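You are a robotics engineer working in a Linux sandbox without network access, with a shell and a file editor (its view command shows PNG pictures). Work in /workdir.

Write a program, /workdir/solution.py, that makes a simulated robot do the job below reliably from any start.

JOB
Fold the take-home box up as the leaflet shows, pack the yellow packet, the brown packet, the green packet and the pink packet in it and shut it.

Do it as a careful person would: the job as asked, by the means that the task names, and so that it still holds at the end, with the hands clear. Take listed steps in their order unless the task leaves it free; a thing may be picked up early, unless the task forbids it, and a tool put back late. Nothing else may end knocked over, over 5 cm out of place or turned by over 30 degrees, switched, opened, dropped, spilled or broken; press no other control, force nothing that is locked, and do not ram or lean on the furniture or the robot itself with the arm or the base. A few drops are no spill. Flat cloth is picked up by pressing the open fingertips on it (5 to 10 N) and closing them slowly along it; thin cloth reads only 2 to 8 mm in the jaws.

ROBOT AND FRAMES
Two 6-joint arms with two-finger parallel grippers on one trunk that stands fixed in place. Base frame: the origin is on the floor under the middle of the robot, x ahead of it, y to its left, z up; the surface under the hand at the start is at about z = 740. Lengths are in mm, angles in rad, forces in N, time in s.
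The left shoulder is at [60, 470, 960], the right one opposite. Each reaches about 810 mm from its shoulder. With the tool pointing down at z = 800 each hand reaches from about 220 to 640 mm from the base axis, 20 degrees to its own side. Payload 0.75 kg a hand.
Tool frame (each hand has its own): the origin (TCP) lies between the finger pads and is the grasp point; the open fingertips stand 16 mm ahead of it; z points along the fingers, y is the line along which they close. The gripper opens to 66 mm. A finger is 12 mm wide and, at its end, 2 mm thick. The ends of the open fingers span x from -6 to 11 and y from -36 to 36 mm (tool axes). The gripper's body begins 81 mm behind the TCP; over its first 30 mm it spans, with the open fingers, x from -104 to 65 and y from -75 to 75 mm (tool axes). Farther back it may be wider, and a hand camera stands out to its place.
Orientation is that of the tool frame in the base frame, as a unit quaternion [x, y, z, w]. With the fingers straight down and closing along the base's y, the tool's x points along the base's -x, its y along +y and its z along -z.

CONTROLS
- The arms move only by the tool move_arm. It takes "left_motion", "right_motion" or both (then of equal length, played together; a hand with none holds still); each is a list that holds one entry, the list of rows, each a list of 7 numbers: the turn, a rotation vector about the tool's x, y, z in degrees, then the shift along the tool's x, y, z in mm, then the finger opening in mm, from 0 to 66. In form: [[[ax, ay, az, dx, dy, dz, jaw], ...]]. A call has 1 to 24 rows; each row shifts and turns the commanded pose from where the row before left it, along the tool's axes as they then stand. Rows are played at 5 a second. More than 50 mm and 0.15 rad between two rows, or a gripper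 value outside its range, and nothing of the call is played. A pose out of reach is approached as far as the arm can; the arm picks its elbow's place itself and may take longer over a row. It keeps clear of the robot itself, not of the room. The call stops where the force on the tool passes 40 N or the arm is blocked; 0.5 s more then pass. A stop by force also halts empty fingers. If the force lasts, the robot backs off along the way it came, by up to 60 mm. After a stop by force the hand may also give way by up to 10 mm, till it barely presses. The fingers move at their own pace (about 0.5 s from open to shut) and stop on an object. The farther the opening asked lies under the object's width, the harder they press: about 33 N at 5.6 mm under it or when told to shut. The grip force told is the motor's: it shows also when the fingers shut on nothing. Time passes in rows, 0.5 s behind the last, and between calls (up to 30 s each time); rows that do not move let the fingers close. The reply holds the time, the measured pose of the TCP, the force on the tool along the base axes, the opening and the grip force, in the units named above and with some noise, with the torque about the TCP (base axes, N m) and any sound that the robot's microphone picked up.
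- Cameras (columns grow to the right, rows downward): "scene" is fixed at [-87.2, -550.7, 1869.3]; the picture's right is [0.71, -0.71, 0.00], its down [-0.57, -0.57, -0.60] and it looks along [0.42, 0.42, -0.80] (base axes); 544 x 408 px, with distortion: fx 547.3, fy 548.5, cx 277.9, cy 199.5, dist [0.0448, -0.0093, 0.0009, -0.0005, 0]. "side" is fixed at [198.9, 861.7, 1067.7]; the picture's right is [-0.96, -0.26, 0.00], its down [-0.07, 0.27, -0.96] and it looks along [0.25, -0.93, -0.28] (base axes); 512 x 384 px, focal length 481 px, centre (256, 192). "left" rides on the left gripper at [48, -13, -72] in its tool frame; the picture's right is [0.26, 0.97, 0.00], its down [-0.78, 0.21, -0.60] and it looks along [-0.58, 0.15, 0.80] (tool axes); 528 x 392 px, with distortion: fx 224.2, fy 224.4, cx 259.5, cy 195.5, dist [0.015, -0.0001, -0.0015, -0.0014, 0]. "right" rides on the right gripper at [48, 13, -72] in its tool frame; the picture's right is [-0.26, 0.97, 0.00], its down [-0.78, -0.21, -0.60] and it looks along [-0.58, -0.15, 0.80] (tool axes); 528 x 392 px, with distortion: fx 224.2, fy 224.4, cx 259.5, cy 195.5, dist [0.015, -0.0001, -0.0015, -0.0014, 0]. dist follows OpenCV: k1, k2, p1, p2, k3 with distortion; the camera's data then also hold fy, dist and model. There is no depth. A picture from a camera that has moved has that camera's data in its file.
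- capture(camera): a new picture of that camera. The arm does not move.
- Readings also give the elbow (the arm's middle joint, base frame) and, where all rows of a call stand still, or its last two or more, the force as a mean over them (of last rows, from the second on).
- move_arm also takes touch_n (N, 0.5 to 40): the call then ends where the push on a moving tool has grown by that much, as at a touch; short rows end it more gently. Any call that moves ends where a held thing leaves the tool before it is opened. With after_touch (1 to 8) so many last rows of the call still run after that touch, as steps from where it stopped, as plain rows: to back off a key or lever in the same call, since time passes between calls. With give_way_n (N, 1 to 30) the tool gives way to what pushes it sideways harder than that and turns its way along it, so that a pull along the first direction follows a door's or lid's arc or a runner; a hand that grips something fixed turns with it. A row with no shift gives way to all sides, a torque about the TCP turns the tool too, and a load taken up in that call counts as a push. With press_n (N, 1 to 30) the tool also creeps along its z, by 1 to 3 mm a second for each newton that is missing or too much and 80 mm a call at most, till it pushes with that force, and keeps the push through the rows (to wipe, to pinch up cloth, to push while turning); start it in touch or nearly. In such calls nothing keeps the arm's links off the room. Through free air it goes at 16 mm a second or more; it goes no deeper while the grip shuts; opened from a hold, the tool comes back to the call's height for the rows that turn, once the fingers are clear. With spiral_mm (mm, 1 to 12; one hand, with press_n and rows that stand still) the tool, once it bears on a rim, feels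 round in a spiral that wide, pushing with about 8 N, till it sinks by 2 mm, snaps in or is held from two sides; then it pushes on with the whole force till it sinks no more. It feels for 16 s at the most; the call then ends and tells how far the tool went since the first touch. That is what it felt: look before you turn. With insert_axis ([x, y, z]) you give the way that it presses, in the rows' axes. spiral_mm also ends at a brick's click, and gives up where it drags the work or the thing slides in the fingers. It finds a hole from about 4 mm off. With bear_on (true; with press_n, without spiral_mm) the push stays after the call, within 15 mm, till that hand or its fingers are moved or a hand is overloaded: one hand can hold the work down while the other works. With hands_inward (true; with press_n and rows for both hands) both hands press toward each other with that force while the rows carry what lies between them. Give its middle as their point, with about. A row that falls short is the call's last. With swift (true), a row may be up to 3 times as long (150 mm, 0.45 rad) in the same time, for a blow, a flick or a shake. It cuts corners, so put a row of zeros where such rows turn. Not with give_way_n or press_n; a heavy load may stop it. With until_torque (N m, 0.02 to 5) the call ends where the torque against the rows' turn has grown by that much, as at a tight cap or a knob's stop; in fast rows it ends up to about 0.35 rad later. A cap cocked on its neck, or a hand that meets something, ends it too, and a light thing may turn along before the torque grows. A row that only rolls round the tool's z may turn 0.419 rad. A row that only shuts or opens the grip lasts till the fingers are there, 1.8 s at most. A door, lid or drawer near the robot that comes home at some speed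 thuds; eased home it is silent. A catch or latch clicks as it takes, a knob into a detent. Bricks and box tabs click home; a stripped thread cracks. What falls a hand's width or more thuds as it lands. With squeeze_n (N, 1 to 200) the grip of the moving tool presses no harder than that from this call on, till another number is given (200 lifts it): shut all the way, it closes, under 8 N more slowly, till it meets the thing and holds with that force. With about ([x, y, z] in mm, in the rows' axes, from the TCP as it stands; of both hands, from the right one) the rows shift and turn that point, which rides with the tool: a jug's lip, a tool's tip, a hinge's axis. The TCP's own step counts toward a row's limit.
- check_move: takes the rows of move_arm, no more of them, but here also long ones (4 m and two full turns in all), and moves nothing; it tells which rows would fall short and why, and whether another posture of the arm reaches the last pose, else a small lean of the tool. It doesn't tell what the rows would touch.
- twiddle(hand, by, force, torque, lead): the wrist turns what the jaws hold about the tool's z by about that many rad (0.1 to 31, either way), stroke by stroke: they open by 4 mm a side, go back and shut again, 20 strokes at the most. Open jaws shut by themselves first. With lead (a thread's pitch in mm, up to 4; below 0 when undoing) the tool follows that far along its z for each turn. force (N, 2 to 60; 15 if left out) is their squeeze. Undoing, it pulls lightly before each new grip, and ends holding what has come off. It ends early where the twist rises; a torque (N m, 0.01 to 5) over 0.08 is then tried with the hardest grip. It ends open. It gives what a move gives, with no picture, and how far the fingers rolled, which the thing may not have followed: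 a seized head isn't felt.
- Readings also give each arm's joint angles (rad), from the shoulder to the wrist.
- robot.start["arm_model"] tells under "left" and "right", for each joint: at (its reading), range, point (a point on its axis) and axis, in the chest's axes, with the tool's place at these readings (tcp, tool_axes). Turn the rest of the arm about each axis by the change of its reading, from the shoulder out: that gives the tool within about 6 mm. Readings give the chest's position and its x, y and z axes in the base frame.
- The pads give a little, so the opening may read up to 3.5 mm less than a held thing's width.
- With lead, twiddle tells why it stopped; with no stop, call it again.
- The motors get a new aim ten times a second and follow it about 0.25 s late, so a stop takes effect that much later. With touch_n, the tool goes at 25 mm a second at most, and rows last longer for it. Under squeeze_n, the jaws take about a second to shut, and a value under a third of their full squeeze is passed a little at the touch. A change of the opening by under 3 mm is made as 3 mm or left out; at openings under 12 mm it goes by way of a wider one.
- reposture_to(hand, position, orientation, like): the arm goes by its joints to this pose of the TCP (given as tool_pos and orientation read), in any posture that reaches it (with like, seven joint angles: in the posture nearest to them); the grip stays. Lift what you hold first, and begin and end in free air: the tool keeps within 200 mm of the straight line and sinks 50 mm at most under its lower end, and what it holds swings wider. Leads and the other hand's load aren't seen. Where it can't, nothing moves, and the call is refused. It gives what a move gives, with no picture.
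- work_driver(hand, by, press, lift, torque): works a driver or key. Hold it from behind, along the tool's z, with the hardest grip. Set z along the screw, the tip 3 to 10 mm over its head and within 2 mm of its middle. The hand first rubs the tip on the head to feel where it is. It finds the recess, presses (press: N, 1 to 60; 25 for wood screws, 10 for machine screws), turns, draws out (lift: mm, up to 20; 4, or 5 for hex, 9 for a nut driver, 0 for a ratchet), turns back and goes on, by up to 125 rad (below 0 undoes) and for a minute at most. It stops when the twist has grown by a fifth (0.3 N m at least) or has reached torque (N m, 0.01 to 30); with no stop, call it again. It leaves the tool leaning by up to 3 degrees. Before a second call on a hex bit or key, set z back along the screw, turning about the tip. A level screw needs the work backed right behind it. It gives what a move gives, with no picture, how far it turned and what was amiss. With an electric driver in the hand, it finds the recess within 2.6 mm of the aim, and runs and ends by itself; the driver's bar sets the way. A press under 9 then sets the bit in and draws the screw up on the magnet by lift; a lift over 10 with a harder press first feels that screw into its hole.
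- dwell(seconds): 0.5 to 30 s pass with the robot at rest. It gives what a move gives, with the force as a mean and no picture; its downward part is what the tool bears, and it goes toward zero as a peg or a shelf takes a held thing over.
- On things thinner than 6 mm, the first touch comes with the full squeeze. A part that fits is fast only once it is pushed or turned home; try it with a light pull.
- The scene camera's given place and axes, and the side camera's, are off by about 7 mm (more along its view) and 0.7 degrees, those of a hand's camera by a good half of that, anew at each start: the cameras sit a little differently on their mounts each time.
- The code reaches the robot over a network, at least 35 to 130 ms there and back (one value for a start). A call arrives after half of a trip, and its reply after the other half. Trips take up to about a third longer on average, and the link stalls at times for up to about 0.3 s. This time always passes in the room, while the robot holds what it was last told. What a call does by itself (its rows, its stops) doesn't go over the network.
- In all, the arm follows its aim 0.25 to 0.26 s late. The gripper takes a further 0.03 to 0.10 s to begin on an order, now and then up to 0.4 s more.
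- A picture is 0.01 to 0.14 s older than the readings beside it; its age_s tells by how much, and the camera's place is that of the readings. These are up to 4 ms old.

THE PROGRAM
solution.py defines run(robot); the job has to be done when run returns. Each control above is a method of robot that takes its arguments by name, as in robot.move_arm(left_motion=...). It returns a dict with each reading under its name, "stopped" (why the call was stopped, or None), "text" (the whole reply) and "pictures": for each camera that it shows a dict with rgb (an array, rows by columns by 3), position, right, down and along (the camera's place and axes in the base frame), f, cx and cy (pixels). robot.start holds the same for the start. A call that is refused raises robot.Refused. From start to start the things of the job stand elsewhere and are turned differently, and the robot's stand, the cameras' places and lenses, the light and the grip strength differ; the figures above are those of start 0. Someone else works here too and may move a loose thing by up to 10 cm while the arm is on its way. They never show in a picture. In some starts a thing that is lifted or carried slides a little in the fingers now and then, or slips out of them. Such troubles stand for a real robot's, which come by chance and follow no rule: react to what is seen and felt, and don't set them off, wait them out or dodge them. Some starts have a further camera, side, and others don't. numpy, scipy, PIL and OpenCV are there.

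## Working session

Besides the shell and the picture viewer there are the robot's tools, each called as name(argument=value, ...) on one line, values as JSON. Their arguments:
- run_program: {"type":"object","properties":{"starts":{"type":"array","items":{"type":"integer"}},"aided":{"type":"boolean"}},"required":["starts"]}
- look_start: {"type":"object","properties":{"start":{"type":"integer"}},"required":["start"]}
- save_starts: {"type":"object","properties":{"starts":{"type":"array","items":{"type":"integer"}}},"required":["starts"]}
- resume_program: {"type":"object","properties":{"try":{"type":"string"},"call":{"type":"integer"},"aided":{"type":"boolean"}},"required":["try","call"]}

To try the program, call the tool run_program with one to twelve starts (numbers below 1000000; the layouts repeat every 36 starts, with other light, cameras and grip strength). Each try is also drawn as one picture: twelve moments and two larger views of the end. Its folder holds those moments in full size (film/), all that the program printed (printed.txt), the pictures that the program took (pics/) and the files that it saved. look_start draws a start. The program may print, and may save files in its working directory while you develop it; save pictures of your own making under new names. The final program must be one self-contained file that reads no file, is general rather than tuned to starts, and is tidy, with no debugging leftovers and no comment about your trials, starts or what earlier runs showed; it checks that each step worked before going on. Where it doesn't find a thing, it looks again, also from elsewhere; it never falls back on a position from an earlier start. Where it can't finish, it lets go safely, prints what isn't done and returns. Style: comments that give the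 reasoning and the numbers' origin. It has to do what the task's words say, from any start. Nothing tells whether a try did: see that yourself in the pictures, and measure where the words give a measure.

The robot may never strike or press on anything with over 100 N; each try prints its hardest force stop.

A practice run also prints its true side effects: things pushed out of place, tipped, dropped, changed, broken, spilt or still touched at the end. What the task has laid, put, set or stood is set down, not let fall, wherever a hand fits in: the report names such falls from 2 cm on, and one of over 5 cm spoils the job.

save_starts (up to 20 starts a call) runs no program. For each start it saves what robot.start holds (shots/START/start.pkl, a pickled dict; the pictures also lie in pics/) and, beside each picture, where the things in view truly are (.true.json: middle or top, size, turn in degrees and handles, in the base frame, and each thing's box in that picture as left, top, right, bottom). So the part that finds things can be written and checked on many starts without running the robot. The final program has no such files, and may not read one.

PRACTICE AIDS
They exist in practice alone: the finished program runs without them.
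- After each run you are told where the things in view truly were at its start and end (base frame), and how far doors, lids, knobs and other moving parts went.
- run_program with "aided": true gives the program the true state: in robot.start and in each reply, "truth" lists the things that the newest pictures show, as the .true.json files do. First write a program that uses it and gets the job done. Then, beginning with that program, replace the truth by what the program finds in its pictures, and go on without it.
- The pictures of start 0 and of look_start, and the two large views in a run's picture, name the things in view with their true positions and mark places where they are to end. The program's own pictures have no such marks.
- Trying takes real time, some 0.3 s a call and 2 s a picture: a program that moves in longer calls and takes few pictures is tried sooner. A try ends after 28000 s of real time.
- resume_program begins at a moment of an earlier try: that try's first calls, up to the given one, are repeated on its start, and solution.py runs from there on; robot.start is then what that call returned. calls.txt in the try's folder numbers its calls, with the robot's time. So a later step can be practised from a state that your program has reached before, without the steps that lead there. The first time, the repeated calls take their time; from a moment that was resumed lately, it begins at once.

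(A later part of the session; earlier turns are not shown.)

```bash
cd /workdir && cat src/3_arm.py src/4_see.py
```

```text
# ------------------------------------------------------------------------------------ the arms
# The robot's readings are some mm and degrees off, and its joints are soft and stick. So each
# arm has a model that is calibrated from pictures, and its commands are led on by what the
# joints will lag. A wanted push is made by commanding as far beyond as the joints give under it.

JOINTS = [0, 1, 3, 4, 5, 6]         # the third of the seven readings belongs to no real joint
OPEN = 66.0
TIP = vec(3.5, 0, 16)               # middle of the fingertips in the tool frame, found by touch
TIP_HALF = 5.0                      # half the width of a fingertip
STIFFNESS = vec(145, 300, 296, 54, 90, 10)      # N m / rad, from pressing on the table
# Calibration: offsets of the six joints, shift and turn of the camera on its mount, shift and
# turn of the arm's foot. The spreads follow the errors that the robot's description gives.
ARM_SPREAD = np.repeat([0.02, 0.05, 3.0, 0.007, 2.0, 0.003], 3)

# Where the fingertips are to be, how the tool is turned, the opening and the push on the work.
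Aim = namedtuple('Aim', 'tip axes jaw push', defaults=(None, None, NONE))


class Arm:
    def __init__(self, name, start):
        model, chest = start['arm_model'][name], vec(*start['chest position'])
        self.name = name
        self.zero = np.array(model['at'])[JOINTS]
        self.axis = np.array([unit(model['axis'][j]) for j in JOINTS])
        self.pivot = np.array(model['point'])[JOINTS] + chest
        self.limits = np.array(model['range'])[JOINTS] + [0.03, -0.03]
        self.home = model['tcp'] + chest, squared(model['tool_axes'])
        self.calibration = np.zeros(18)
        self.lag = np.zeros(6)      # learnt on top of the friction model
        self.jaw = OPEN
        self.read(start)
        self.halt()

    def read(self, reply):
        def get(key):
            return reply[f'{self.name}_{key}']
        self.joints = np.array(get('joint angles'))[JOINTS]
        self.told = vec(*get('tool_pos')), Rotation.from_quat(get('orientation')).as_matrix()
        self.width = get('grip_width')

    def halt(self):
        """At the start and after a stop, the robot's command is where the arm stands."""
        self.command = self.told
        self.wanted = self.joints
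        self.aim = Aim(*self.pose(), self.jaw)
        self.sense = np.zeros(6)    # the way in which each joint last moved
        self.holding = False        # keeps the senses, so that friction doesn't eat the push
        self.lifting = False        # takes the shoulder's friction as spent downwards

    def chain(self, joints):
        """The TCP and tool axes as the robot reckons them, with the joints' axes and pivots."""
        turned, shift, axes, pivots = np.eye(3), NONE, [], []
        for axis, pivot, angle in zip(self.axis, self.pivot, joints - self.zero):
            axes.append(turned @ axis)
            pivots.append(turned @ pivot + shift)
            turned = turned @ rot(axis * angle)
            shift = pivots[-1] - turned @ pivot
        return turned @ self.home[0] + shift, turned @ self.home[1], np.array(axes), np.array(pivots)

    def pose(self, joints=None, calibration=None):
        """Where the fingertips truly are and how the tool is turned."""
        c = self.calibration if calibration is None else calibration
        tcp, axes = self.chain((self.joints if joints is None else joints) + c[:6])[:2]
        foot = rot(c[15:])
        return foot @ (tcp + axes @ TIP - self.pivot[0]) + self.pivot[0] + c[12:15], foot @ axes

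    def solve(self, aim, joints):
        """The joint angles for an aim, near the given ones, and by how many mm they miss it."""
        c = self.calibration
        foot = rot(c[15:])
        axes = foot.T @ aim.axes
        tcp = foot.T @ (aim.tip - self.pivot[0] - c[12:15]) + self.pivot[0] - axes @ TIP
        for _ in range(30):
            here, turned, spin, pivots = self.chain(joints + c[:6])
            error = np.r_[tcp - here, 200 * logrot(axes @ turned.T)]    # 200 mm: the hand's length
            if norm(error) < 0.03:
                break
            slope = np.vstack([np.cross(spin, here - pivots).T, 200 * spin.T])
            damping = np.eye(6) * (4 + 0.05 * error @ error)
            step = np.linalg.solve(slope.T @ slope + damping, slope.T @ error)
            joints, before = np.clip(joints + step, *self.limits.T), joints
            if norm(joints - before) < 2e-5:
                break
        return joints, norm(error)

    def posture(self, aim):
        """As solve, but from afar: elbow up, forearm unrolled and wrist bent down."""
        swing = np.radians(heading(aim.tip - self.pivot[0]) - heading(self.home[0] - self.pivot[0]))
        seed = vec(self.zero[0] + self.axis[0, 2] * swing, 0.7, 1.3, 0, 0.9, 0)
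        axes = self.chain(seed)[1]
        seed[5] = np.radians(heading(axes.T @ aim.axes[:, 0])) * np.sign(self.axis[5] @ self.home[1][:, 2])
        return self.solve(aim, np.clip(seed, *self.limits.T))

    def line(self, start, end, step):
        """Aims along the straight way, at most `step` mm and 0.11 rad apart."""
        spin = logrot(start.axes.T @ end.axes)
        count = int(max(norm(end.tip - start.tip) / step, norm(spin) / 0.11)) + 1
        return [Aim(start.tip + (end.tip - start.tip) * t, start.axes @ rot(spin * t),
                    start.jaw + (end.jaw - start.jaw) * t, start.push + (end.push - start.push) * t)
                for t in np.arange(1, count + 1) / count]

    def swing(self, end):
        """Aims along the straight way, with the tool turned as the joints take it most simply."""
        start, first, last = self.aim, self.wanted, self.posture(end)[0]
        turned = [self.chain(first + (last - first) * t)[1] for t in np.linspace(0, 1, 9)]
        spin = 8 * max(norm(logrot(a.T @ b)) for a, b in zip(turned, turned[1:]))
        count = int(max(norm(end.tip - start.tip) / 44, spin / 0.135, max(abs(last - first)) / 0.16)) + 1
        return [Aim(start.tip + (end.tip - start.tip) * t, self.pose(first + (last - first) * t)[1],
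                    start.jaw + (end.jaw - start.jaw) * t) for t in np.arange(1, count) / count] + [end]

    def friction(self, joints):
        """The middle and half the width of the band in which each joint sticks (rad), measured by
        moving it to and fro. The shoulder's band grows with the weight that it holds out."""
        tcp, _, _, pivots = self.chain(joints)
        out = [norm((point - pivots[0])[:2]) / 1000 for point in (pivots[2], pivots[4], tcp)]
        load = 0.8 * out[0] + out[1] + 0.4 * out[2]
        return (vec(0, 14.7 - 27.5 * load, -4, 0, 3.4, 0) / 1000 + self.lag,
                vec(2.9, 7.8 + 14.5 * load, 6.4, 4.7, 3.5, 3.5) / 1000)

    def give(self, joints, push):
        tcp, axes, spin, pivots = self.chain(joints)
        return np.cross(spin, tcp + axes @ TIP - pivots) @ push / 1000 / STIFFNESS

    def rows(self, path):
        """For each aim of the path, the rows of move_arm that lead to it."""
        rows, joints = [], self.joints
        last = joints + self.give(joints, self.aim.push)
        for aim in path:
            joints = self.solve(aim, joints)[0]
            loaded = joints + self.give(joints, aim.push)
            if not self.holding:
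                change = loaded - last
                self.sense = np.where(abs(change) > 1e-5, np.clip(change / 0.001, -1, 1), self.sense)
            if self.lifting:
                self.sense[1] = 1
            middle, half = self.friction(loaded)
            (tcp, axes), last = self.command, loaded
            self.command = self.chain(loaded + middle + half * self.sense)[:2]
            shift, spin = self.command[0] - tcp, logrot(axes.T @ self.command[1])
            count = int(max(norm(shift) / 49, norm(spin) / 0.147)) + 1      # a row's limits
            rows.append([[*np.degrees(spin / count), *(shift / count @ axes @ rot(spin * k / count)),
                          np.clip(aim.jaw, 0, OPEN)] for k in range(count)])
            self.aim, self.jaw, self.wanted = aim, aim.jaw, joints
        return rows

    def learn(self):
        """After a move in free air, what the joints still lack is lag that the model missed."""
        self.lag += 0.8 * np.clip(self.wanted - self.joints, -0.03, 0.03) * (abs(self.sense) > 0.99)


def leaning(lean, towards):
    """Tool axes: fingers down, the hand leant over to a heading, camera on top, jaws level."""
    return turn(UP, towards) @ turn(V, lean) @ np.diag([-1.0, 1, -1])


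def across(lean, outward=10):
    """Tool axes: jaws closing along v and the fingers pointing that far to +v and to +u."""
    return turn(U, lean) @ turn(V, -outward) @ np.diag([-1.0, 1, -1])


def finger(axes, side, jaw, corner=False):
    """From the middle of the fingertips to the one on the given side, or to its lower corner."""
    low = -TIP_HALF * np.sign(axes[2, 0]) * (corner and abs(axes[2, 0]) > 0.03)
    return axes @ vec(low, np.sign(axes[:, 1] @ side) * jaw / 2, 0)


# ------------------------------------------------------------------------------ seeing the box
# Colours are compared as logarithms, so that a camera's cast and gain become a mere offset:
# warm (red over blue), green (green over the other two) and light.

WARM, GREEN, LIGHT = range(3)
VIEW_SPREAD = (0.7, 0.002)          # mm and rad by which a calibrated view may still be off


class View:
    """A picture without its lens distortion, and the place that it was taken from."""

    def __init__(self, camera, picture):
        self.camera = camera
        self.focal = vec(picture['f'], picture.get('fy', picture['f']))
        self.centre = vec(picture['cx'], picture['cy'])
        self.position = vec(*picture['position'])
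        self.axes = squared([picture['right'], picture['down'], picture['along']])
        lens = np.eye(3)
        lens[:2] = np.c_[np.diag(self.focal), self.centre]
        rgb = cv2.undistort(np.ascontiguousarray(picture['rgb'], np.uint8), lens,
                            vec(*picture.get('dist', [0] * 5)))
        logs = np.log(cv2.GaussianBlur(rgb.astype(np.float32), (0, 0), 0.6) + 6)
        self.tone = logs @ np.float32([[1, -0.5, 1 / 3], [0, 1, 1 / 3], [-1, -0.5, 1 / 3]])
        self.clear = None
        # Until the card's own tone is known, that of the brighter part of the picture stands in.
        self.balance(np.float32([0.25, 0, np.percentile(self.tone[..., LIGHT], 92)]))

    def balance(self, white):
        """Take tones relative to `white`, and mark the robot: it is dark and has no colour."""
        self.white = white + getattr(self, 'white', 0)
        self.tone = self.tone - np.float32(white)
        warm, green, light = self.tone.transpose(2, 0, 1)
        robot = (light < -0.7 - np.clip(8 * (warm + 0.03), 0, 0.4 + 0.8 * abs(warm))) & (abs(green) < 0.15)
        robot = cv2.morphologyEx(robot.astype(np.uint8), cv2.MORPH_OPEN, np.ones((4, 4)))
        self.clear = 1 - cv2.dilate(robot, np.ones((5, 5))).astype(np.float32)
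        self.clear[:3] = self.clear[-3:] = self.clear[:, :3] = self.clear[:, -3:] = 0

    def pixels(self, points):
        rays = (points - self.position) @ self.axes
        return rays[..., :2] / np.maximum(rays[..., 2:], 1e-3) * self.focal + self.centre

    def move(self, shift, spin):
        self.position, self.axes = self.position + shift, rot(spin) @ self.axes


def sample(image, pixels):
    """The image's values at an array of pixels; zero outside it."""
    flat = np.clip(pixels, -9, 9999).reshape(-1, 2).astype(np.float32)
    padded = np.resize(flat, (len(flat) // 512 + 1, 512, 2))            # remap wants a picture
    values = cv2.remap(image, padded, None, cv2.INTER_LINEAR).reshape(-1, *image.shape[2:])
    return values[:len(flat)].reshape(pixels.shape[:-1] + image.shape[2:])


def dots(a, b):
    return (a * b).sum(-1)


def units(rows):
    return rows / (np.linalg.norm(rows, axis=-1, keepdims=True) + 1e-9)


def hidden(points, eye, turns, shifts):
    """Which points have one of the box's panels between them and the eye."""
    eyes = np.einsum('pji,pj->pi', turns, eye - shifts)[:, None]
    local = (points - shifts[:, None]) @ turns
    above, eye_above = local[..., 2] - MID, eyes[..., 2] - MID
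    share = above / np.where(above == eye_above, 1, above - eye_above)
    hit = (local + (eyes - local) * share[..., None])[..., :2]
    within = (hit @ FENCE_OUT < FENCE_AT + 0.5).all(-1)
    return (within & (above * eye_above < 0) & (abs(above) > CARD - 0.4)).any(0)


Edges = namedtuple('Edges', 'points panel pixels normal slope scale cut')


def visible_edges(box, view, chosen=None):
    """The box's edge marks that the view should show, each on the rim of the face that it sees.
    With each go the outward normal in the picture and the pixels that it moves per mm."""
    turns, shifts = box.frames()
    index = np.arange(len(MARK_AT)) if chosen is None else np.flatnonzero(chosen[MARK_PANEL])
    panel, cut = MARK_PANEL[index], MARK_CUT[index]
    points = np.einsum('mij,mj->mi', turns[panel], MARK_AT[index]) + shifts[panel]
    out, inner = np.einsum('mij,mj->mi', turns[panel], MARK_OUT[index]), turns[panel, :, 2]
    along, sight = np.cross(inner, out), units(view.position - points)
    facing = dots(inner, sight)
    # A folded crease shows only where it is the box's outline: one of its panels turns its
    # outside to the camera and the other doesn't.
    parent = turns[PARENT[panel], :, 2]
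    keep = cut | ((facing * dots(parent, sight) < 0) & (dots(inner, parent) < 0.85))
    round_side = units(np.cross(along, sight))
    round_side *= -np.sign(dots(round_side, inner + parent))[:, None]
    side = np.where(cut[:, None], inner * np.sign(facing)[:, None], round_side)
    points = points + MID * side
    out = np.where(cut[:, None], out, round_side)
    pixels = view.pixels(points)
    keep &= sample(view.clear, pixels) > 0.99
    keep[keep] = ~hidden(points[keep], view.position, turns, shifts)
    points, pixels = points[keep], pixels[keep]
    steps = view.pixels(points[:, None] + np.eye(3) * 0.1) - pixels[:, None]
    tangent = np.einsum('mik,mi->mk', steps, along[keep]) * 10
    normal = units(tangent[:, ::-1] * [1, -1])
    slope = np.einsum('mik,mk->mi', steps, normal) * 10
    flip = np.where(dots(slope, out[keep]) < 0, -1, 1)[:, None]
    return Edges(points, panel[keep], pixels, normal * flip, slope * flip,
                 np.linalg.norm(tangent, axis=1), cut[keep])


def edge_profiles(view, edges, reach):
    """Offsets along each mark's normal, and at each the strength of a step off the card and how
    far that is to be believed (0 to 1)."""
    offsets = np.arange(-reach - 2.5, reach + 2.6, 0.5)
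    line = edges.pixels[:, None] + offsets[:, None] * edges.normal[:, None]
    tangent = edges.normal[:, None, ::-1] * [1, -1] * np.clip(2 * edges.scale, 1, 4)[:, None, None]
    tone = sum(sample(view.tone, line + k * tangent) for k in (-1, 0, 1)) / 3
    inside, step = tone[:, :-10], tone[:, 3:-7] - tone[:, 7:-3]
    # What lies beyond the card is nearly always warmer (wood) or darker (the cut, a shadow).
    weight = np.where(step * [-1, 1, 1] > 0, np.float32([1.5, 1.5, 1]), np.float32([0.5, 1.5, 0.35]))
    strength = np.linalg.norm(step * weight, axis=-1)
    # Card in shadow is lit by the table, and so is warmer.
    tint = np.maximum(inside[..., WARM] + 0.35 * np.minimum(inside[..., LIGHT], 0), 0)
    card = 1 / (1 + (tint / 0.22) ** 4 + (inside[..., GREEN] / 0.15) ** 4)
    clear = sample(view.clear, line)
    belief = strength ** 2 / (strength ** 2 + 0.13 ** 2) * (0.2 + 0.8 * card) * clear[:, 5:-5]
    return offsets[5:-5], strength, belief


def edge_offsets(view, edges, reach):
    """For each mark the offset in pixels to the likeliest edge, and the belief in it."""
    offsets, strength, belief = edge_profiles(view, edges, reach + 0.5)
    left, middle, right = strength[:, :-2], strength[:, 1:-1], strength[:, 2:]
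    peaks = np.where((middle >= left) & (middle > right), belief[:, 1:-1], 0)
    best = np.arange(len(peaks)), (peaks * np.exp(-0.5 * (offsets[1:-1] / reach) ** 2)).argmax(1)
    bend = np.minimum(left[best] - 2 * middle[best] + right[best], -1e-6)
    return offsets[1:-1][best[1]] + np.clip(0.25 * (left[best] - right[best]) / bend, -0.3, 0.3), peaks[best]


def edge_worth(edges):
    """Marks that crowd within a few pixels of each other count as one."""
    return np.clip(edges.scale * MARK_SPACING / 4, 0, 1)


def support(box, views, chosen=None, reach=1.0):
    """How much of the expected edges the views do show, and how much they should."""
    found = expected = 0.0
    for view in views:
        edges = visible_edges(box, view, chosen)
        worth = edge_worth(edges)
        found += worth @ edge_offsets(view, edges, reach)[1]
        expected += worth.sum()
    return found, expected


def align(box, views, spread, view_spread, reaches, chosen=None):
    """Move the box, its creases and the views until the edges fit (damped Gauss-Newton, with the
    search along the normals repeated over shrinking reaches). The spreads say how far each may
    be off. Returns the information matrix of the pictures alone."""
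    spread = np.r_[spread, np.tile(np.repeat(view_spread, 3), len(views))]
    prior, moved = np.diag(1 / spread ** 2), np.zeros(len(spread))
    for reach in reaches:
        turns, shifts = box.frames()
        hinges = np.einsum('pij,pj->pi', turns, HINGE)[1:]
        pivots = (np.einsum('pij,pj->pi', turns, CREASE) + shifts)[1:]
        slopes, offsets, weights = [], [], []
        for k, view in enumerate(views):
            edges = visible_edges(box, view, chosen)
            offset, belief = edge_offsets(view, edges, reach)
            slope, g = np.zeros((len(offset), len(spread))), edges.slope
            slope[:, :2] = g[:, :2]
            slope[:, 2] = np.radians(np.cross(edges.points - box.origin, g)[:, 2])
            lever = np.cross(edges.points[:, None] - pivots, g[:, None])
            slope[:, 3:STATE] = np.radians(dots(lever, hinges)) * CARRIES[1:, edges.panel].T
            slope[:, STATE + 6 * k:][:, :6] = -np.c_[g, np.cross(edges.points - view.position, g)]
            slopes.append(slope)
            offsets.append(offset)
            weights.append(belief ** 2 * edge_worth(edges))
        slope, offset, weight = map(np.concatenate, (slopes, offsets, weights))
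        step = np.zeros(len(spread))
        for noise in np.maximum(reach * vec(0.6, 0.4, 0.3, 0.25), 0.7):
            # Neighbouring marks share their errors, so that about four count as one.
            trust = 0.25 * weight / noise ** 2 / (1 + ((offset - slope @ step) / noise) ** 2) ** 2
            information = slope.T @ (trust[:, None] * slope)
            step = np.linalg.solve(information + prior, slope.T @ (trust * offset) - prior @ moved)
        moved += step
        box.pose += step[:3]
        box.angles[1:] += step[3:STATE]
        for view, change in zip(views, step[STATE:].reshape(-1, 6)):
            view.move(change[:3], change[3:])
    return information


def outline_contrast(view, inner, outer):
    """A coarse measure of fit: the table beside the card is warmer than it, by about 0.37."""
    a, b = view.pixels(inner), view.pixels(outer)
    warm = cv2.GaussianBlur(view.tone[..., WARM], (0, 0), 1.0)
    step = np.clip(sample(warm, b) - sample(warm, a), -0.2, 0.33) - 0.08
    return (step * sample(view.clear, a) * sample(view.clear, b)).sum(-1)


def outline_pairs(box, view, gap):
    """Points that far inside and outside the edges that the view would show against the table."""
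    everything = copy.copy(view)
    everything.clear = np.ones_like(view.clear)
    edges = visible_edges(box, everything)
    sight = units(edges.points - view.position)
    outward = units(edges.slope - sight * dots(edges.slope, sight)[:, None]) * gap
    beyond = edges.points + outward
    beyond = view.position + (beyond - view.position) * ((TABLE - 9 - view.position[2]) / (beyond - view.position)[:, 2:])
    free = ~hidden(beyond, view.position, *box.frames())
    return (edges.points - outward)[free][::3], (edges.points + outward)[free][::3]


def search_place(box, view, reach, yaw_reach):
    """Try the box all over a part of the table; leave it at the best place and tell the score."""
    inner, outer = (box.local(points) for points in outline_pairs(box, view, 8.0))
    grid = np.array([(x, y, 0) for x in np.arange(-reach, reach + 1, 9.0)
                     for y in np.arange(-reach, reach + 1, 9.0)])[:, None]
    best = -np.inf, box.pose
    for yaw in box.pose[2] + np.arange(-yaw_reach, yaw_reach + 1, 3.0):
        place = Place(*box.pose[:2], yaw)
        scores = outline_contrast(view, place.world(inner) + grid, place.world(outer) + grid)
        if scores.max() > best[0]:
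            best = scores.max(), place.pose + grid[scores.argmax(), 0]
    box.pose = best[1]
    return best[0]


def search_turn(box, view, reach):
    """Turn a view whose bearing is up to `reach` degrees off, till it sees the box in its place."""
    inner, outer = (points - view.position for points in outline_pairs(box, view, 6.0))
    steps = np.arange(-reach, reach + 0.1, 1.0)
    spins = np.radians([(a, b, c) for a in steps for b in steps for c in steps[::3]]) @ view.axes.T
    turns = Rotation.from_rotvec(spins).as_matrix()
    scores = outline_contrast(view, inner @ turns + view.position, outer @ turns + view.position)
    view.move(NONE, spins[scores.argmax()])


def card_tone(box, view):
    """The tone of the flat blank where it is well lit, or None if too little of it shows."""
    pixels = view.pixels(box.world([(u, v, CARD) for u in range(-75, 76, 15) for v in range(-160, 290, 15)]))
    tones = sample(view.tone, pixels)[sample(view.clear, pixels) > 0.99]
    if len(tones) < 30:
        return None
    return np.median(tones[tones[:, LIGHT] >= np.median(tones[:, LIGHT])], axis=0)


# Creases whose angles are searched together, as the one's panel hides in the other's error.
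PAIRS = [('front wall', 'inner wall'), ('back wall', 'lid')]


def moving_with(name):
    """The panels that tell a crease's angle. Ears are left out: they are searched on their own."""
    return CARRIES[NAMES.index(name)] & np.array([n == name or not n.endswith('ear') for n in NAMES])


def scan(box, views, ranges):
    """Try creases at all angles of their ranges, and leave them as the views bear out best."""
    own, guess = moving_with(next(iter(ranges))), box.angles.copy()
    step = 2.5 * len(ranges)            # mm at the panel's far edge

    def score(angles):
        for name, angle in zip(ranges, angles):
            box[name] = angle
        if 'inner wall' in ranges:      # the narrow wall top can't be told apart; it goes along
            box['wall top'] = box['inner wall']
        found, expected = support(box, views, own, 0.6 * step)
        return found - 0.35 * expected - 0.01 * norm(box.angles - guess)

    def choices(name):
        parts = np.array(NAMES)[moving_with(name)]
        lever = sum(PANELS[n].length for n in parts if n == name or not n.endswith('wing'))
        lever *= 2 if name == 'inner wall' else 1
        return np.arange(ranges[name][0], ranges[name][1] + 1, np.degrees(step / lever))

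    score(max(itertools.product(*map(choices, ranges)), key=score))


def track(box, views, doubts):
    """Fit the box's place and angles to calibrated views; `doubts` names the creases that have
    been moved, each with the range it may be in. Returns how well the views bear the fit out,
    and the doubts that they leave."""
    guess = box.angles.copy()
    spread = np.r_[12, 12, 3, np.where(box.angles[1:] == 0, 1e-6, 3)]
    certain = ~CARRIES[[NAMES.index(name) for name in doubts]].any(0)
    align(box, views, spread, VIEW_SPREAD, (12, 8, 5, 3), certain)
    groups = [pair for pair in PAIRS if set(pair) <= set(doubts)]
    groups += [(name,) for name in NAMES if name in doubts and not any(name in g for g in groups)]
    for group in groups:
        scan(box, views, {name: doubts[name] for name in group})
    spread[3:][box.angles[1:] != guess[1:]] = 5
    align(box, views, spread, VIEW_SPREAD, (4, 3, 2, 2))
    box.angles[1:][spread[3:] < 1] = 0      # a crease that was never bent stays flat
    left = {}
    for group in groups:
        found, expected = support(box, views, moving_with(group[0]))
        if found < max(5, 0.45 * expected):
            left.update({name: doubts[name] for name in group})
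            box.angles = np.where(moving_with(group[0]), guess, box.angles)
    found, expected = support(box, views)
    return found / max(expected, 60), left
```

```bash
cd /workdir && cat src/5_cal.py src/6_things.py src/7_rig.py
```

```text
# --------------------------------------------------------------------------------- calibration
# The flat blank is the calibration target. Each picture of it says where that camera was
# relative to it; the arms' errors, the cameras' mounts and the blank's places are solved together.

SCENE_SPREAD = np.repeat([8.0, 0.012], 3)
FINGER_CORNER = vec(4.5, 33.5, 0)   # the open finger's leading corner, from the fingertips' middle
Sighting = namedtuple('Sighting', 'camera told place position axes weight')


class Cameras:
    def __init__(self, arms):
        self.arms = arms
        self.scene = np.zeros(6)
        self.white = {}
        self.sightings, self.places, self.corners = [], [], {}

    def view(self, camera, picture):
        """A view in its calibrated place. The robot must not have moved since its last reading."""
        view = View(camera, picture)
        if camera in self.arms:
            arm = self.arms[camera]
            tip, axes = arm.pose(calibration=np.zeros(18))
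            view.told = arm.joints, (view.position - tip) @ axes, axes.T @ view.axes
        else:
            view.told = None, view.position, view.axes
        self.locate(view)
        return view

    def locate(self, view):
        if view.camera in self.white:
            view.balance(self.white[view.camera] - view.white)
        view.position, view.axes = self.pose(view.camera, view.told, self.errors())

    def errors(self):
        return {'scene': self.scene, **{name: arm.calibration for name, arm in self.arms.items()}}

    def pose(self, camera, told, errors):
        (joints, position, axes), c = told, errors[camera]
        if joints is None:
            return position + c[:3], rot(c[3:]) @ axes
        tip, tool = self.arms[camera].pose(joints, c)
        return tip + tool @ (position + c[6:9]), tool @ rot(c[9:12]) @ axes

    def find_fingertips(self, views):
        """Note where one hand's open fingertips show: that ties its camera to them. In the
        lightest of several pictures they are sure to stand dark against a light ground."""
        view = copy.copy(views[0])
        light = np.max([each.tone[..., LIGHT] for each in views], axis=0)
        rows, columns = np.nonzero(light < -0.6)
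        dark = np.c_[columns, rows]
        _, view.position, view.axes = view.told
        found = []
        for side in (vec(1, 1, 1), vec(1, -1, 1)):
            corner = view.pixels(FINGER_CORNER * side)
            # The corner's two edges run back along the fingertip's end and up the finger.
            way = sum(unit(corner - view.pixels((FINGER_CORNER + edge) * side))
                      for edge in (vec(-9, 0, 0), vec(2.5, 4.2, -10)))
            near = dark[np.linalg.norm(dark - corner, axis=1) < 30]
            if len(near):
                found.append((FINGER_CORNER * side, near[(near @ way).argmax()]))
        self.corners[view.camera] = view, found

    def add(self, box, view, slack):
        """Fit a view, up to `slack` degrees off, to the flat blank and keep it if it fits."""
        if view.camera in self.arms:
            search_turn(box, view, slack)
        else:
            seen = copy.deepcopy(box)
            search_place(seen, view, 4.5 * slack, 3 * (slack // 6))
            view.position, view.axes = box.world(seen.local(view.position)), box.axes @ seen.axes.T @ view.axes
        white = card_tone(box, view)
        if white is None:
            return False
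        view.balance(white)
        information = align(copy.deepcopy(box), [view], np.full(STATE, 1e-3), (15, 0.06),
                            (16, 12, 9, 7, 5, 4, 3, 2, 2))[STATE:, STATE:]
        found, expected = support(box, [view])
        if expected < 50 or found < 0.55 * expected:
            return False
        self.white.setdefault(view.camera, view.white)
        # The joints are read in steps of 1.5 mrad, which blurs any view by about this much.
        doubt = np.linalg.inv(information + 1e-6 * np.eye(6)) + np.diag(np.repeat([0.4, 0.001], 3) ** 2)
        self.sightings.append(Sighting(view.camera, view.told, len(self.places) - 1,
                                       box.local(view.position), box.axes.T @ view.axes,
                                       np.linalg.cholesky(np.linalg.inv(doubt)).T))
        return True

    def solve(self):
        """Set the calibration that suits all sightings best; returns the blank's latest place."""
        spread = np.r_[SCENE_SPREAD, ARM_SPREAD, ARM_SPREAD, np.ones(3 * len(self.places))]

        def split(x):
            x = x * spread
            return {'scene': x[:6], 'left': x[6:24], 'right': x[24:42]}, x[42:].reshape(-1, 3)

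        def misfit(x):
            errors, places = split(x)
            misfits = [x[:42], 0.01 * (places - self.places).ravel()]
            for s in self.sightings:
                position, axes = self.pose(s.camera, s.told, errors)
                place = Place(*places[s.place])
                misfits.append(s.weight @ np.r_[position - place.world(s.position),
                                                logrot(axes @ (place.axes @ s.axes).T)])
            for camera, (view, found) in self.corners.items():
                c = errors[camera]
                view.position, view.axes = view.told[1] + c[6:9], rot(c[9:12]) @ view.told[2]
                misfits += [view.pixels(corner) - pixel for corner, pixel in found]
            return np.concatenate(misfits)

        now = self.errors()
        x = np.r_[now['scene'], now['left'], now['right'], np.ravel(self.places)] / spread
        for loss in ('linear', 'soft_l1'):
            x = least_squares(misfit, x, loss=loss, f_scale=2, ftol=1e-3, max_nfev=12).x
        errors, places = split(x)
        self.scene, self.places = errors['scene'], list(places)
        for name, arm in self.arms.items():
            arm.calibration = errors[name]
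            arm.aim = arm.aim._replace(tip=arm.pose(arm.wanted)[0], axes=arm.pose(arm.wanted)[1])
        return places[-1].copy()


# -------------------------------------------------------------- packets, table and the leaflet

COLOURS = ['yellow', 'brown', 'green', 'pink']      # in the order that the job names them
# A packet is 136 x 30 x 24 mm: a rounded body whose ends are crimped flat.
PACKET = np.array([(a * x, b * y, c * z) for x, y, z in ((50, 15, 6), (50, 9, 12), (68, 15, 1))
                   for a in (-1, 1) for b in (-1, 1) for c in (-1, 1)], float)
PACKET_MIDDLE = 12.0
LEAFLET_HALF, LEAFLET_SLANT = 210.0, vec(np.sin(0.63), 0, np.cos(0.63))     # A3, leaning back


def kinds(view):
    """What each pixel shows, by its tone. Wood and card lie on the line green = 0.14 warm."""
    warm, green, light = view.tone.transpose(2, 0, 1)
    red = 0.14 * warm - green
    plain = abs(red) < 0.06
    return {'yellow': (warm > 0.75) & (red < -0.04),
            'brown': (red > 0.06) & (red < 0.23) & (light < -0.4) & (warm > 0.12),
            'green': (red < -0.15) & (warm < 0.6),
            'pink': red > 0.25,
            'wood': plain & (warm > 0.18) & (warm < 0.65) & (light > -0.8),
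            'paper': plain & (warm < 0.13) & (light > -0.7)}


def packet_votes(view, colour):
    """1 where the packet shows, -1 where it surely isn't, 0 where something may be hiding it."""
    kind = kinds(view)
    others = np.any([kind[c] for c in COLOURS if c != colour], axis=0)
    glare = view.tone[..., LIGHT] > 0.15
    return np.where(kind[colour], 1, np.where(others | glare, -0.3, -1) * view.clear).astype(np.float32)


class Outline:
    """Sums votes over the outline of a convex thing in a view, to a fraction of a pixel."""

    def __init__(self, view, votes):
        self.view, self.sums = view, np.cumsum(votes, axis=1)

    def __call__(self, points):
        """The sum of the votes and the outline's area."""
        if ((points - self.view.position) @ self.view.axes[:, 2]).min() < 5:
            return 0.0, 1.0
        a = cv2.convexHull(self.view.pixels(points).astype(np.float32))[:, 0]
        b = np.roll(a, -1, axis=0)
        low, high = a[:, 1].min(), a[:, 1].max()
        rows = (low + (np.arange(64) + 0.5) / 64 * (high - low))[:, None]
        crosses = (a[:, 1] < rows) != (b[:, 1] < rows)
        columns = a[:, 0] + (rows - a[:, 1]) * (b - a)[:, 0] / np.where(crosses, (b - a)[:, 1], 1)
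        ends = np.array([np.where(crosses, columns, 1e9).min(1), np.where(crosses, columns, -1e9).max(1)])
        at = np.dstack([np.clip(ends - 0.5, 0, self.sums.shape[1] - 1), [rows[:, 0]] * 2])
        left, right = sample(self.sums, at)
        return (right - left).mean() * (high - low), (ends[1] - ends[0]).mean() * (high - low)


def climb(score, start, steps):
    """The nearby parameters with the best score. A slight pull keeps in place what isn't seen."""
    simplex = np.vstack([np.zeros(len(start)), np.eye(len(start))])
    return start + steps * minimize(lambda x: 0.001 * x @ x - score(start + x * steps), simplex[0],
                                    method='Nelder-Mead',
                                    options={'initial_simplex': simplex, 'xatol': 0.03, 'fatol': 1e-3}).x


def fit_outline(shape, start, steps, outlines):
    """The parameters with which shape() covers most votes, and the share covered in each view."""
    areas = np.array([outline(shape(start))[1] for outline in outlines])
    weights = np.sqrt(areas) / np.sqrt(areas).sum()     # a view counts by how finely it shows it

    def shares(x):
        return np.array([outline(shape(x))[0] for outline in outlines]) / areas

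    best = climb(lambda x: weights @ shares(x), start, steps)
    return best, shares(best)


def packet_points(pose, floor=0.0):
    return Place(*pose).world(PACKET + UP * (PACKET_MIDDLE + floor))


def table_grid(xs, ys, height=0.0):
    return np.stack(np.meshgrid(xs, ys, [TABLE + height], indexing='ij'), axis=-1)[:, :, 0]


def find_packet(colour, views, near=None, floor=0.0):
    """The packet's place on the table and how much of it the best view shows (0 to 1)."""
    votes = [packet_votes(view, colour) for view in views]
    # Seen from above at half its height, a packet is a bar of 136 x 30 mm: try that at all turns.
    x, y, reach = (470, -60, 420) if near is None else (*near[:2], 200)
    steps = np.arange(-reach, reach + 1, 5.0)
    grid = table_grid(x + steps, y + steps, PACKET_MIDDLE + floor)
    seen = np.array([sample(v, view.pixels(grid)) for view, v in zip(views, votes)])
    plan = (np.maximum(seen, 0).max(0) + 0.3 * np.minimum(seen, 0).min(0)).astype(np.float32)
    cells = table_grid(*[np.arange(-70, 71, 5.0)] * 2)
    best = -np.inf, None
    for yaw in range(0, 180, 10):
        bar = (abs(Place(0, 0, yaw).local(cells)[..., :2]) < [66, 14]).all(-1).astype(np.float32)
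        scores = cv2.filter2D(plan, -1, bar / bar.sum(), borderType=cv2.BORDER_CONSTANT)
        if scores.max() > best[0]:
            best = scores.max(), vec(*grid.reshape(-1, 3)[scores.argmax(), :2], yaw)
    outlines = [Outline(view, v) for view, v in zip(views, votes)]
    pose, shares = fit_outline(lambda p: packet_points(p, floor), best[1], vec(5, 5, 5), outlines)
    return pose, shares.max()


def find_table(views, box):
    """The x of the table's near edge and the y of its right end: as far as wood is seen."""
    xs, ys = np.arange(520, 150, -2.0), np.arange(450, -520, -4.0)
    grid = table_grid(xs, ys)
    wood, covered = np.zeros((2, len(xs), len(ys)), bool)
    for view in views:
        kind, pixels = kinds(view), view.pixels(grid)
        # A camera beyond an edge would take the table's side for more of its top.
        fair = ((grid[..., :2] < view.position[:2]) | (grid[..., :2] > [330, -220])).all(-1)
        wood |= fair & (sample(kind['wood'].astype(np.float32), pixels) > 0.5)
        covered |= sample(np.any([kind[c] for c in COLOURS], axis=0).astype(np.float32), pixels) > 0.2
    covered |= (abs(box.local(grid)[..., :2] - [0, 75]) < [140, 258]).all(-1)
    votes = np.where(wood, 1, np.where(covered, 0.05, -0.3))
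    near = xs[np.cumsum(votes[:, ys > -220].sum(1)).argmax()] - 1
    return near, ys[np.cumsum(votes[xs > near + 15].sum(0)).argmax()]


def leaflet_points(pose, ups, count=2):
    return Place(*pose).world([LEAFLET_SLANT * up + V * v for up in ups
                               for v in np.linspace(-LEAFLET_HALF, LEAFLET_HALF, count)])


def find_leaflet(views, box):
    """The middle of the leaflet's foot and its turn: paper above that line, wood before it."""
    outlines = []
    for view in views:
        kind = kinds(view)
        votes = kind['paper'] - kind['wood'].astype(np.float32)
        for panel in box.outlines():
            cv2.fillConvexPoly(votes, np.int32(np.clip(view.pixels(panel), -9999, 9999)), -1)
        outlines.append(Outline(view, votes))

    def score(pose):
        sheet = leaflet_points(pose, (0, 70))
        before = Place(*pose).world([(x, y * LEAFLET_HALF, 0) for x in (-35, 0) for y in (-1, 1)])
        return sum(np.divide(*outline(sheet)) - np.divide(*outline(before)) for outline in outlines)

    start = max((vec(x, y, 0) for x in range(520, 800, 30) for y in range(-80, 361, 60)), key=score)
    return climb(score, start, vec(20, 40, 5))


# ------------------------------------------------------------------------ moving and looking

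ROOM = Place(0, 0, 0)
CAMERA = vec(44.5, 0, -88)          # a hand's camera, from the middle of the fingertips
FREE_SIGHT = unit([-0.28, 0, 1])    # the middle of the part of its picture that the fingers leave


def viewing(axes, x, y, distance):
    """The aim from which a hand's camera sees a point of the table clear of its open fingers."""
    return Aim(vec(x, y, 0) - axes @ (FREE_SIGHT * distance + CAMERA), axes, OPEN)


class Rig:
    """Both arms and the cameras. Aims are in the box's frame unless another one is given."""

    def __init__(self, robot):
        self.robot = robot
        self.left, self.right = Arm('left', robot.start), Arm('right', robot.start)
        self.cameras = Cameras({'left': self.left, 'right': self.right})
        self.box = None
        self.views = []
        self.clicks = 0
        self.holds = {}
        self.doubts = {}

    def note(self, reply):
        self.left.read(reply)
        self.right.read(reply)
        self.clicks += sum(line.count('click') for line in reply['text'].splitlines() if 'heard' in line)

    def play(self, paths, still=1, learn=False, **options):
        """Lead each arm along its path of aims (in the room), both in step."""
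        groups = {arm: arm.rows(path) for arm, path in paths.items()}
        rows = {arm: [] for arm in paths}
        for k in range(max(map(len, groups.values())) + still):
            due = {arm: group[k] if k < len(group) else [] for arm, group in groups.items()}
            for arm, new in due.items():
                rows[arm] += new
                pause = [0] * 6 + rows[arm][-1][6:]
                rows[arm] += [pause] * (max(1, *map(len, due.values())) - len(new))
        for first in range(0, len(rows[arm]), 24):
            reply = self.robot.move_arm(**options, **{
                f'{arm.name}_motion': [np.array(own[first:first + 24]).tolist()] for arm, own in rows.items()})
            self.note(reply)
            if reply['stopped']:
                self.left.halt()
                self.right.halt()
                raise Trouble(reply['stopped'])
        for arm in paths if learn else ():
            arm.learn()

    def to_room(self, aim, last, frame=None):
        """An aim in the room's terms; what it leaves open stays as in the last one."""
        frame = frame or self.box
        return Aim(frame.world(aim.tip), last.axes if aim.axes is None else frame.axes @ aim.axes,
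                   last.jaw if aim.jaw is None else aim.jaw, frame.axes @ aim.push)

    def path(self, arm, *aims, step=40.0, frame=None):
        path = [arm.aim]
        for aim in aims:
            aim = aim if isinstance(aim, Aim) else Aim(aim)
            path += arm.line(path[-1], self.to_room(aim, path[-1], frame), step)
        return path[1:]

    def go(self, arm, *aims, step=40.0, frame=None, **options):
        """Move in straight lines through aims or mere points, by at most `step` mm a row."""
        self.play({arm: self.path(arm, *aims, step=step, frame=frame)}, **options)

    def fly(self, aims, frame=None):
        """Bring hands to their aims through free air, turning them as suits the joints."""
        self.play({arm: arm.swing(self.to_room(aim, arm.aim, frame)) for arm, aim in aims.items()},
                  learn=True)

    def wait(self, seconds):
        self.note(self.robot.dwell(seconds=seconds))

    def tip(self, arm):
        return self.box.local(arm.pose()[0])

    def raised(self, arm, height):
        """The path straight up to a height above the table, without any push."""
        here = arm.aim._replace(push=NONE)
        top = here._replace(tip=vec(*here.tip[:2], max(here.tip[2], TABLE + height)))
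        return [here] + arm.line(here, top, 30)

    def rise(self, arm, height):
        arm.holding = False
        self.holds.pop(arm.name, None)
        if arm.aim.tip[2] < TABLE + height - 1:
            self.play({arm: self.raised(arm, height)}, still=0)

    def hold(self, arm, u, v, axes, force, jaw=0.0):
        """Pin the card to the table with the fingertips' lower corner. True if the hold is new."""
        spot = vec(u, v, CARD) - finger(axes, V, 0, corner=True)
        if arm.holding and self.holds.get(arm.name) == (u, v) and norm(self.tip(arm) - spot) < 12:
            self.press(arm, force)
            return False
        self.rise(arm, 25 if norm(self.tip(arm) - spot) < 60 else 90)
        self.fly({arm: Aim(spot + UP * np.clip(self.tip(arm)[2], 25, 90), axes, jaw)})
        self.go(arm, spot + UP * 12, step=25, learn=True)
        self.go(arm, spot, Aim(spot, push=-UP * force), step=6)
        arm.holding = True
        self.holds[arm.name] = u, v
        return True

    def press(self, arm, force):
        if abs(arm.aim.push[2] + force) > 1:
            self.play({arm: [arm.aim._replace(push=-UP * force)]})

    def braced(self, arm, sideways, steps=1):
        """A path on which a hand that holds the box leans against the other hand's push."""
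        end = vec(*(self.box.axes @ sideways)[:2], arm.aim.push[2])
        return [arm.aim._replace(push=arm.aim.push + (end - arm.aim.push) * (k + 1) / steps)
                for k in range(steps)]

    def capture(self, *cameras):
        pictures = [self.robot.capture(camera=camera)['pictures'][camera] for camera in cameras]
        return [self.cameras.view(*each) for each in zip(cameras, pictures)]

    def expect(self, name, angle, low, high):
        """Note that a crease is being moved: where it should end, and where it may."""
        self.box[name] = angle
        self.doubts[name] = low, high

    def look(self):
        """Update the box from new pictures."""
        self.views = self.capture(*(arm.name for arm in (self.left, self.right) if not arm.holding), 'scene')
        fits = []
        # If the box isn't near its last place, it has been moved: search for it in each view.
        for searched in [None] + self.views:
            box, views = copy.deepcopy(self.box), [copy.copy(view) for view in self.views]
            if searched:
                search_place(box, searched, 117, 24)
            fits.append((*track(box, views, self.doubts), box))
            if fits[-1][0] > 0.55:
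                break
        self.quality, doubts, box = max(fits, key=lambda fit: fit[0])
        if self.quality < 0.35:
            raise Trouble("the box doesn't show clearly")
        self.box, self.doubts = box, doubts
```

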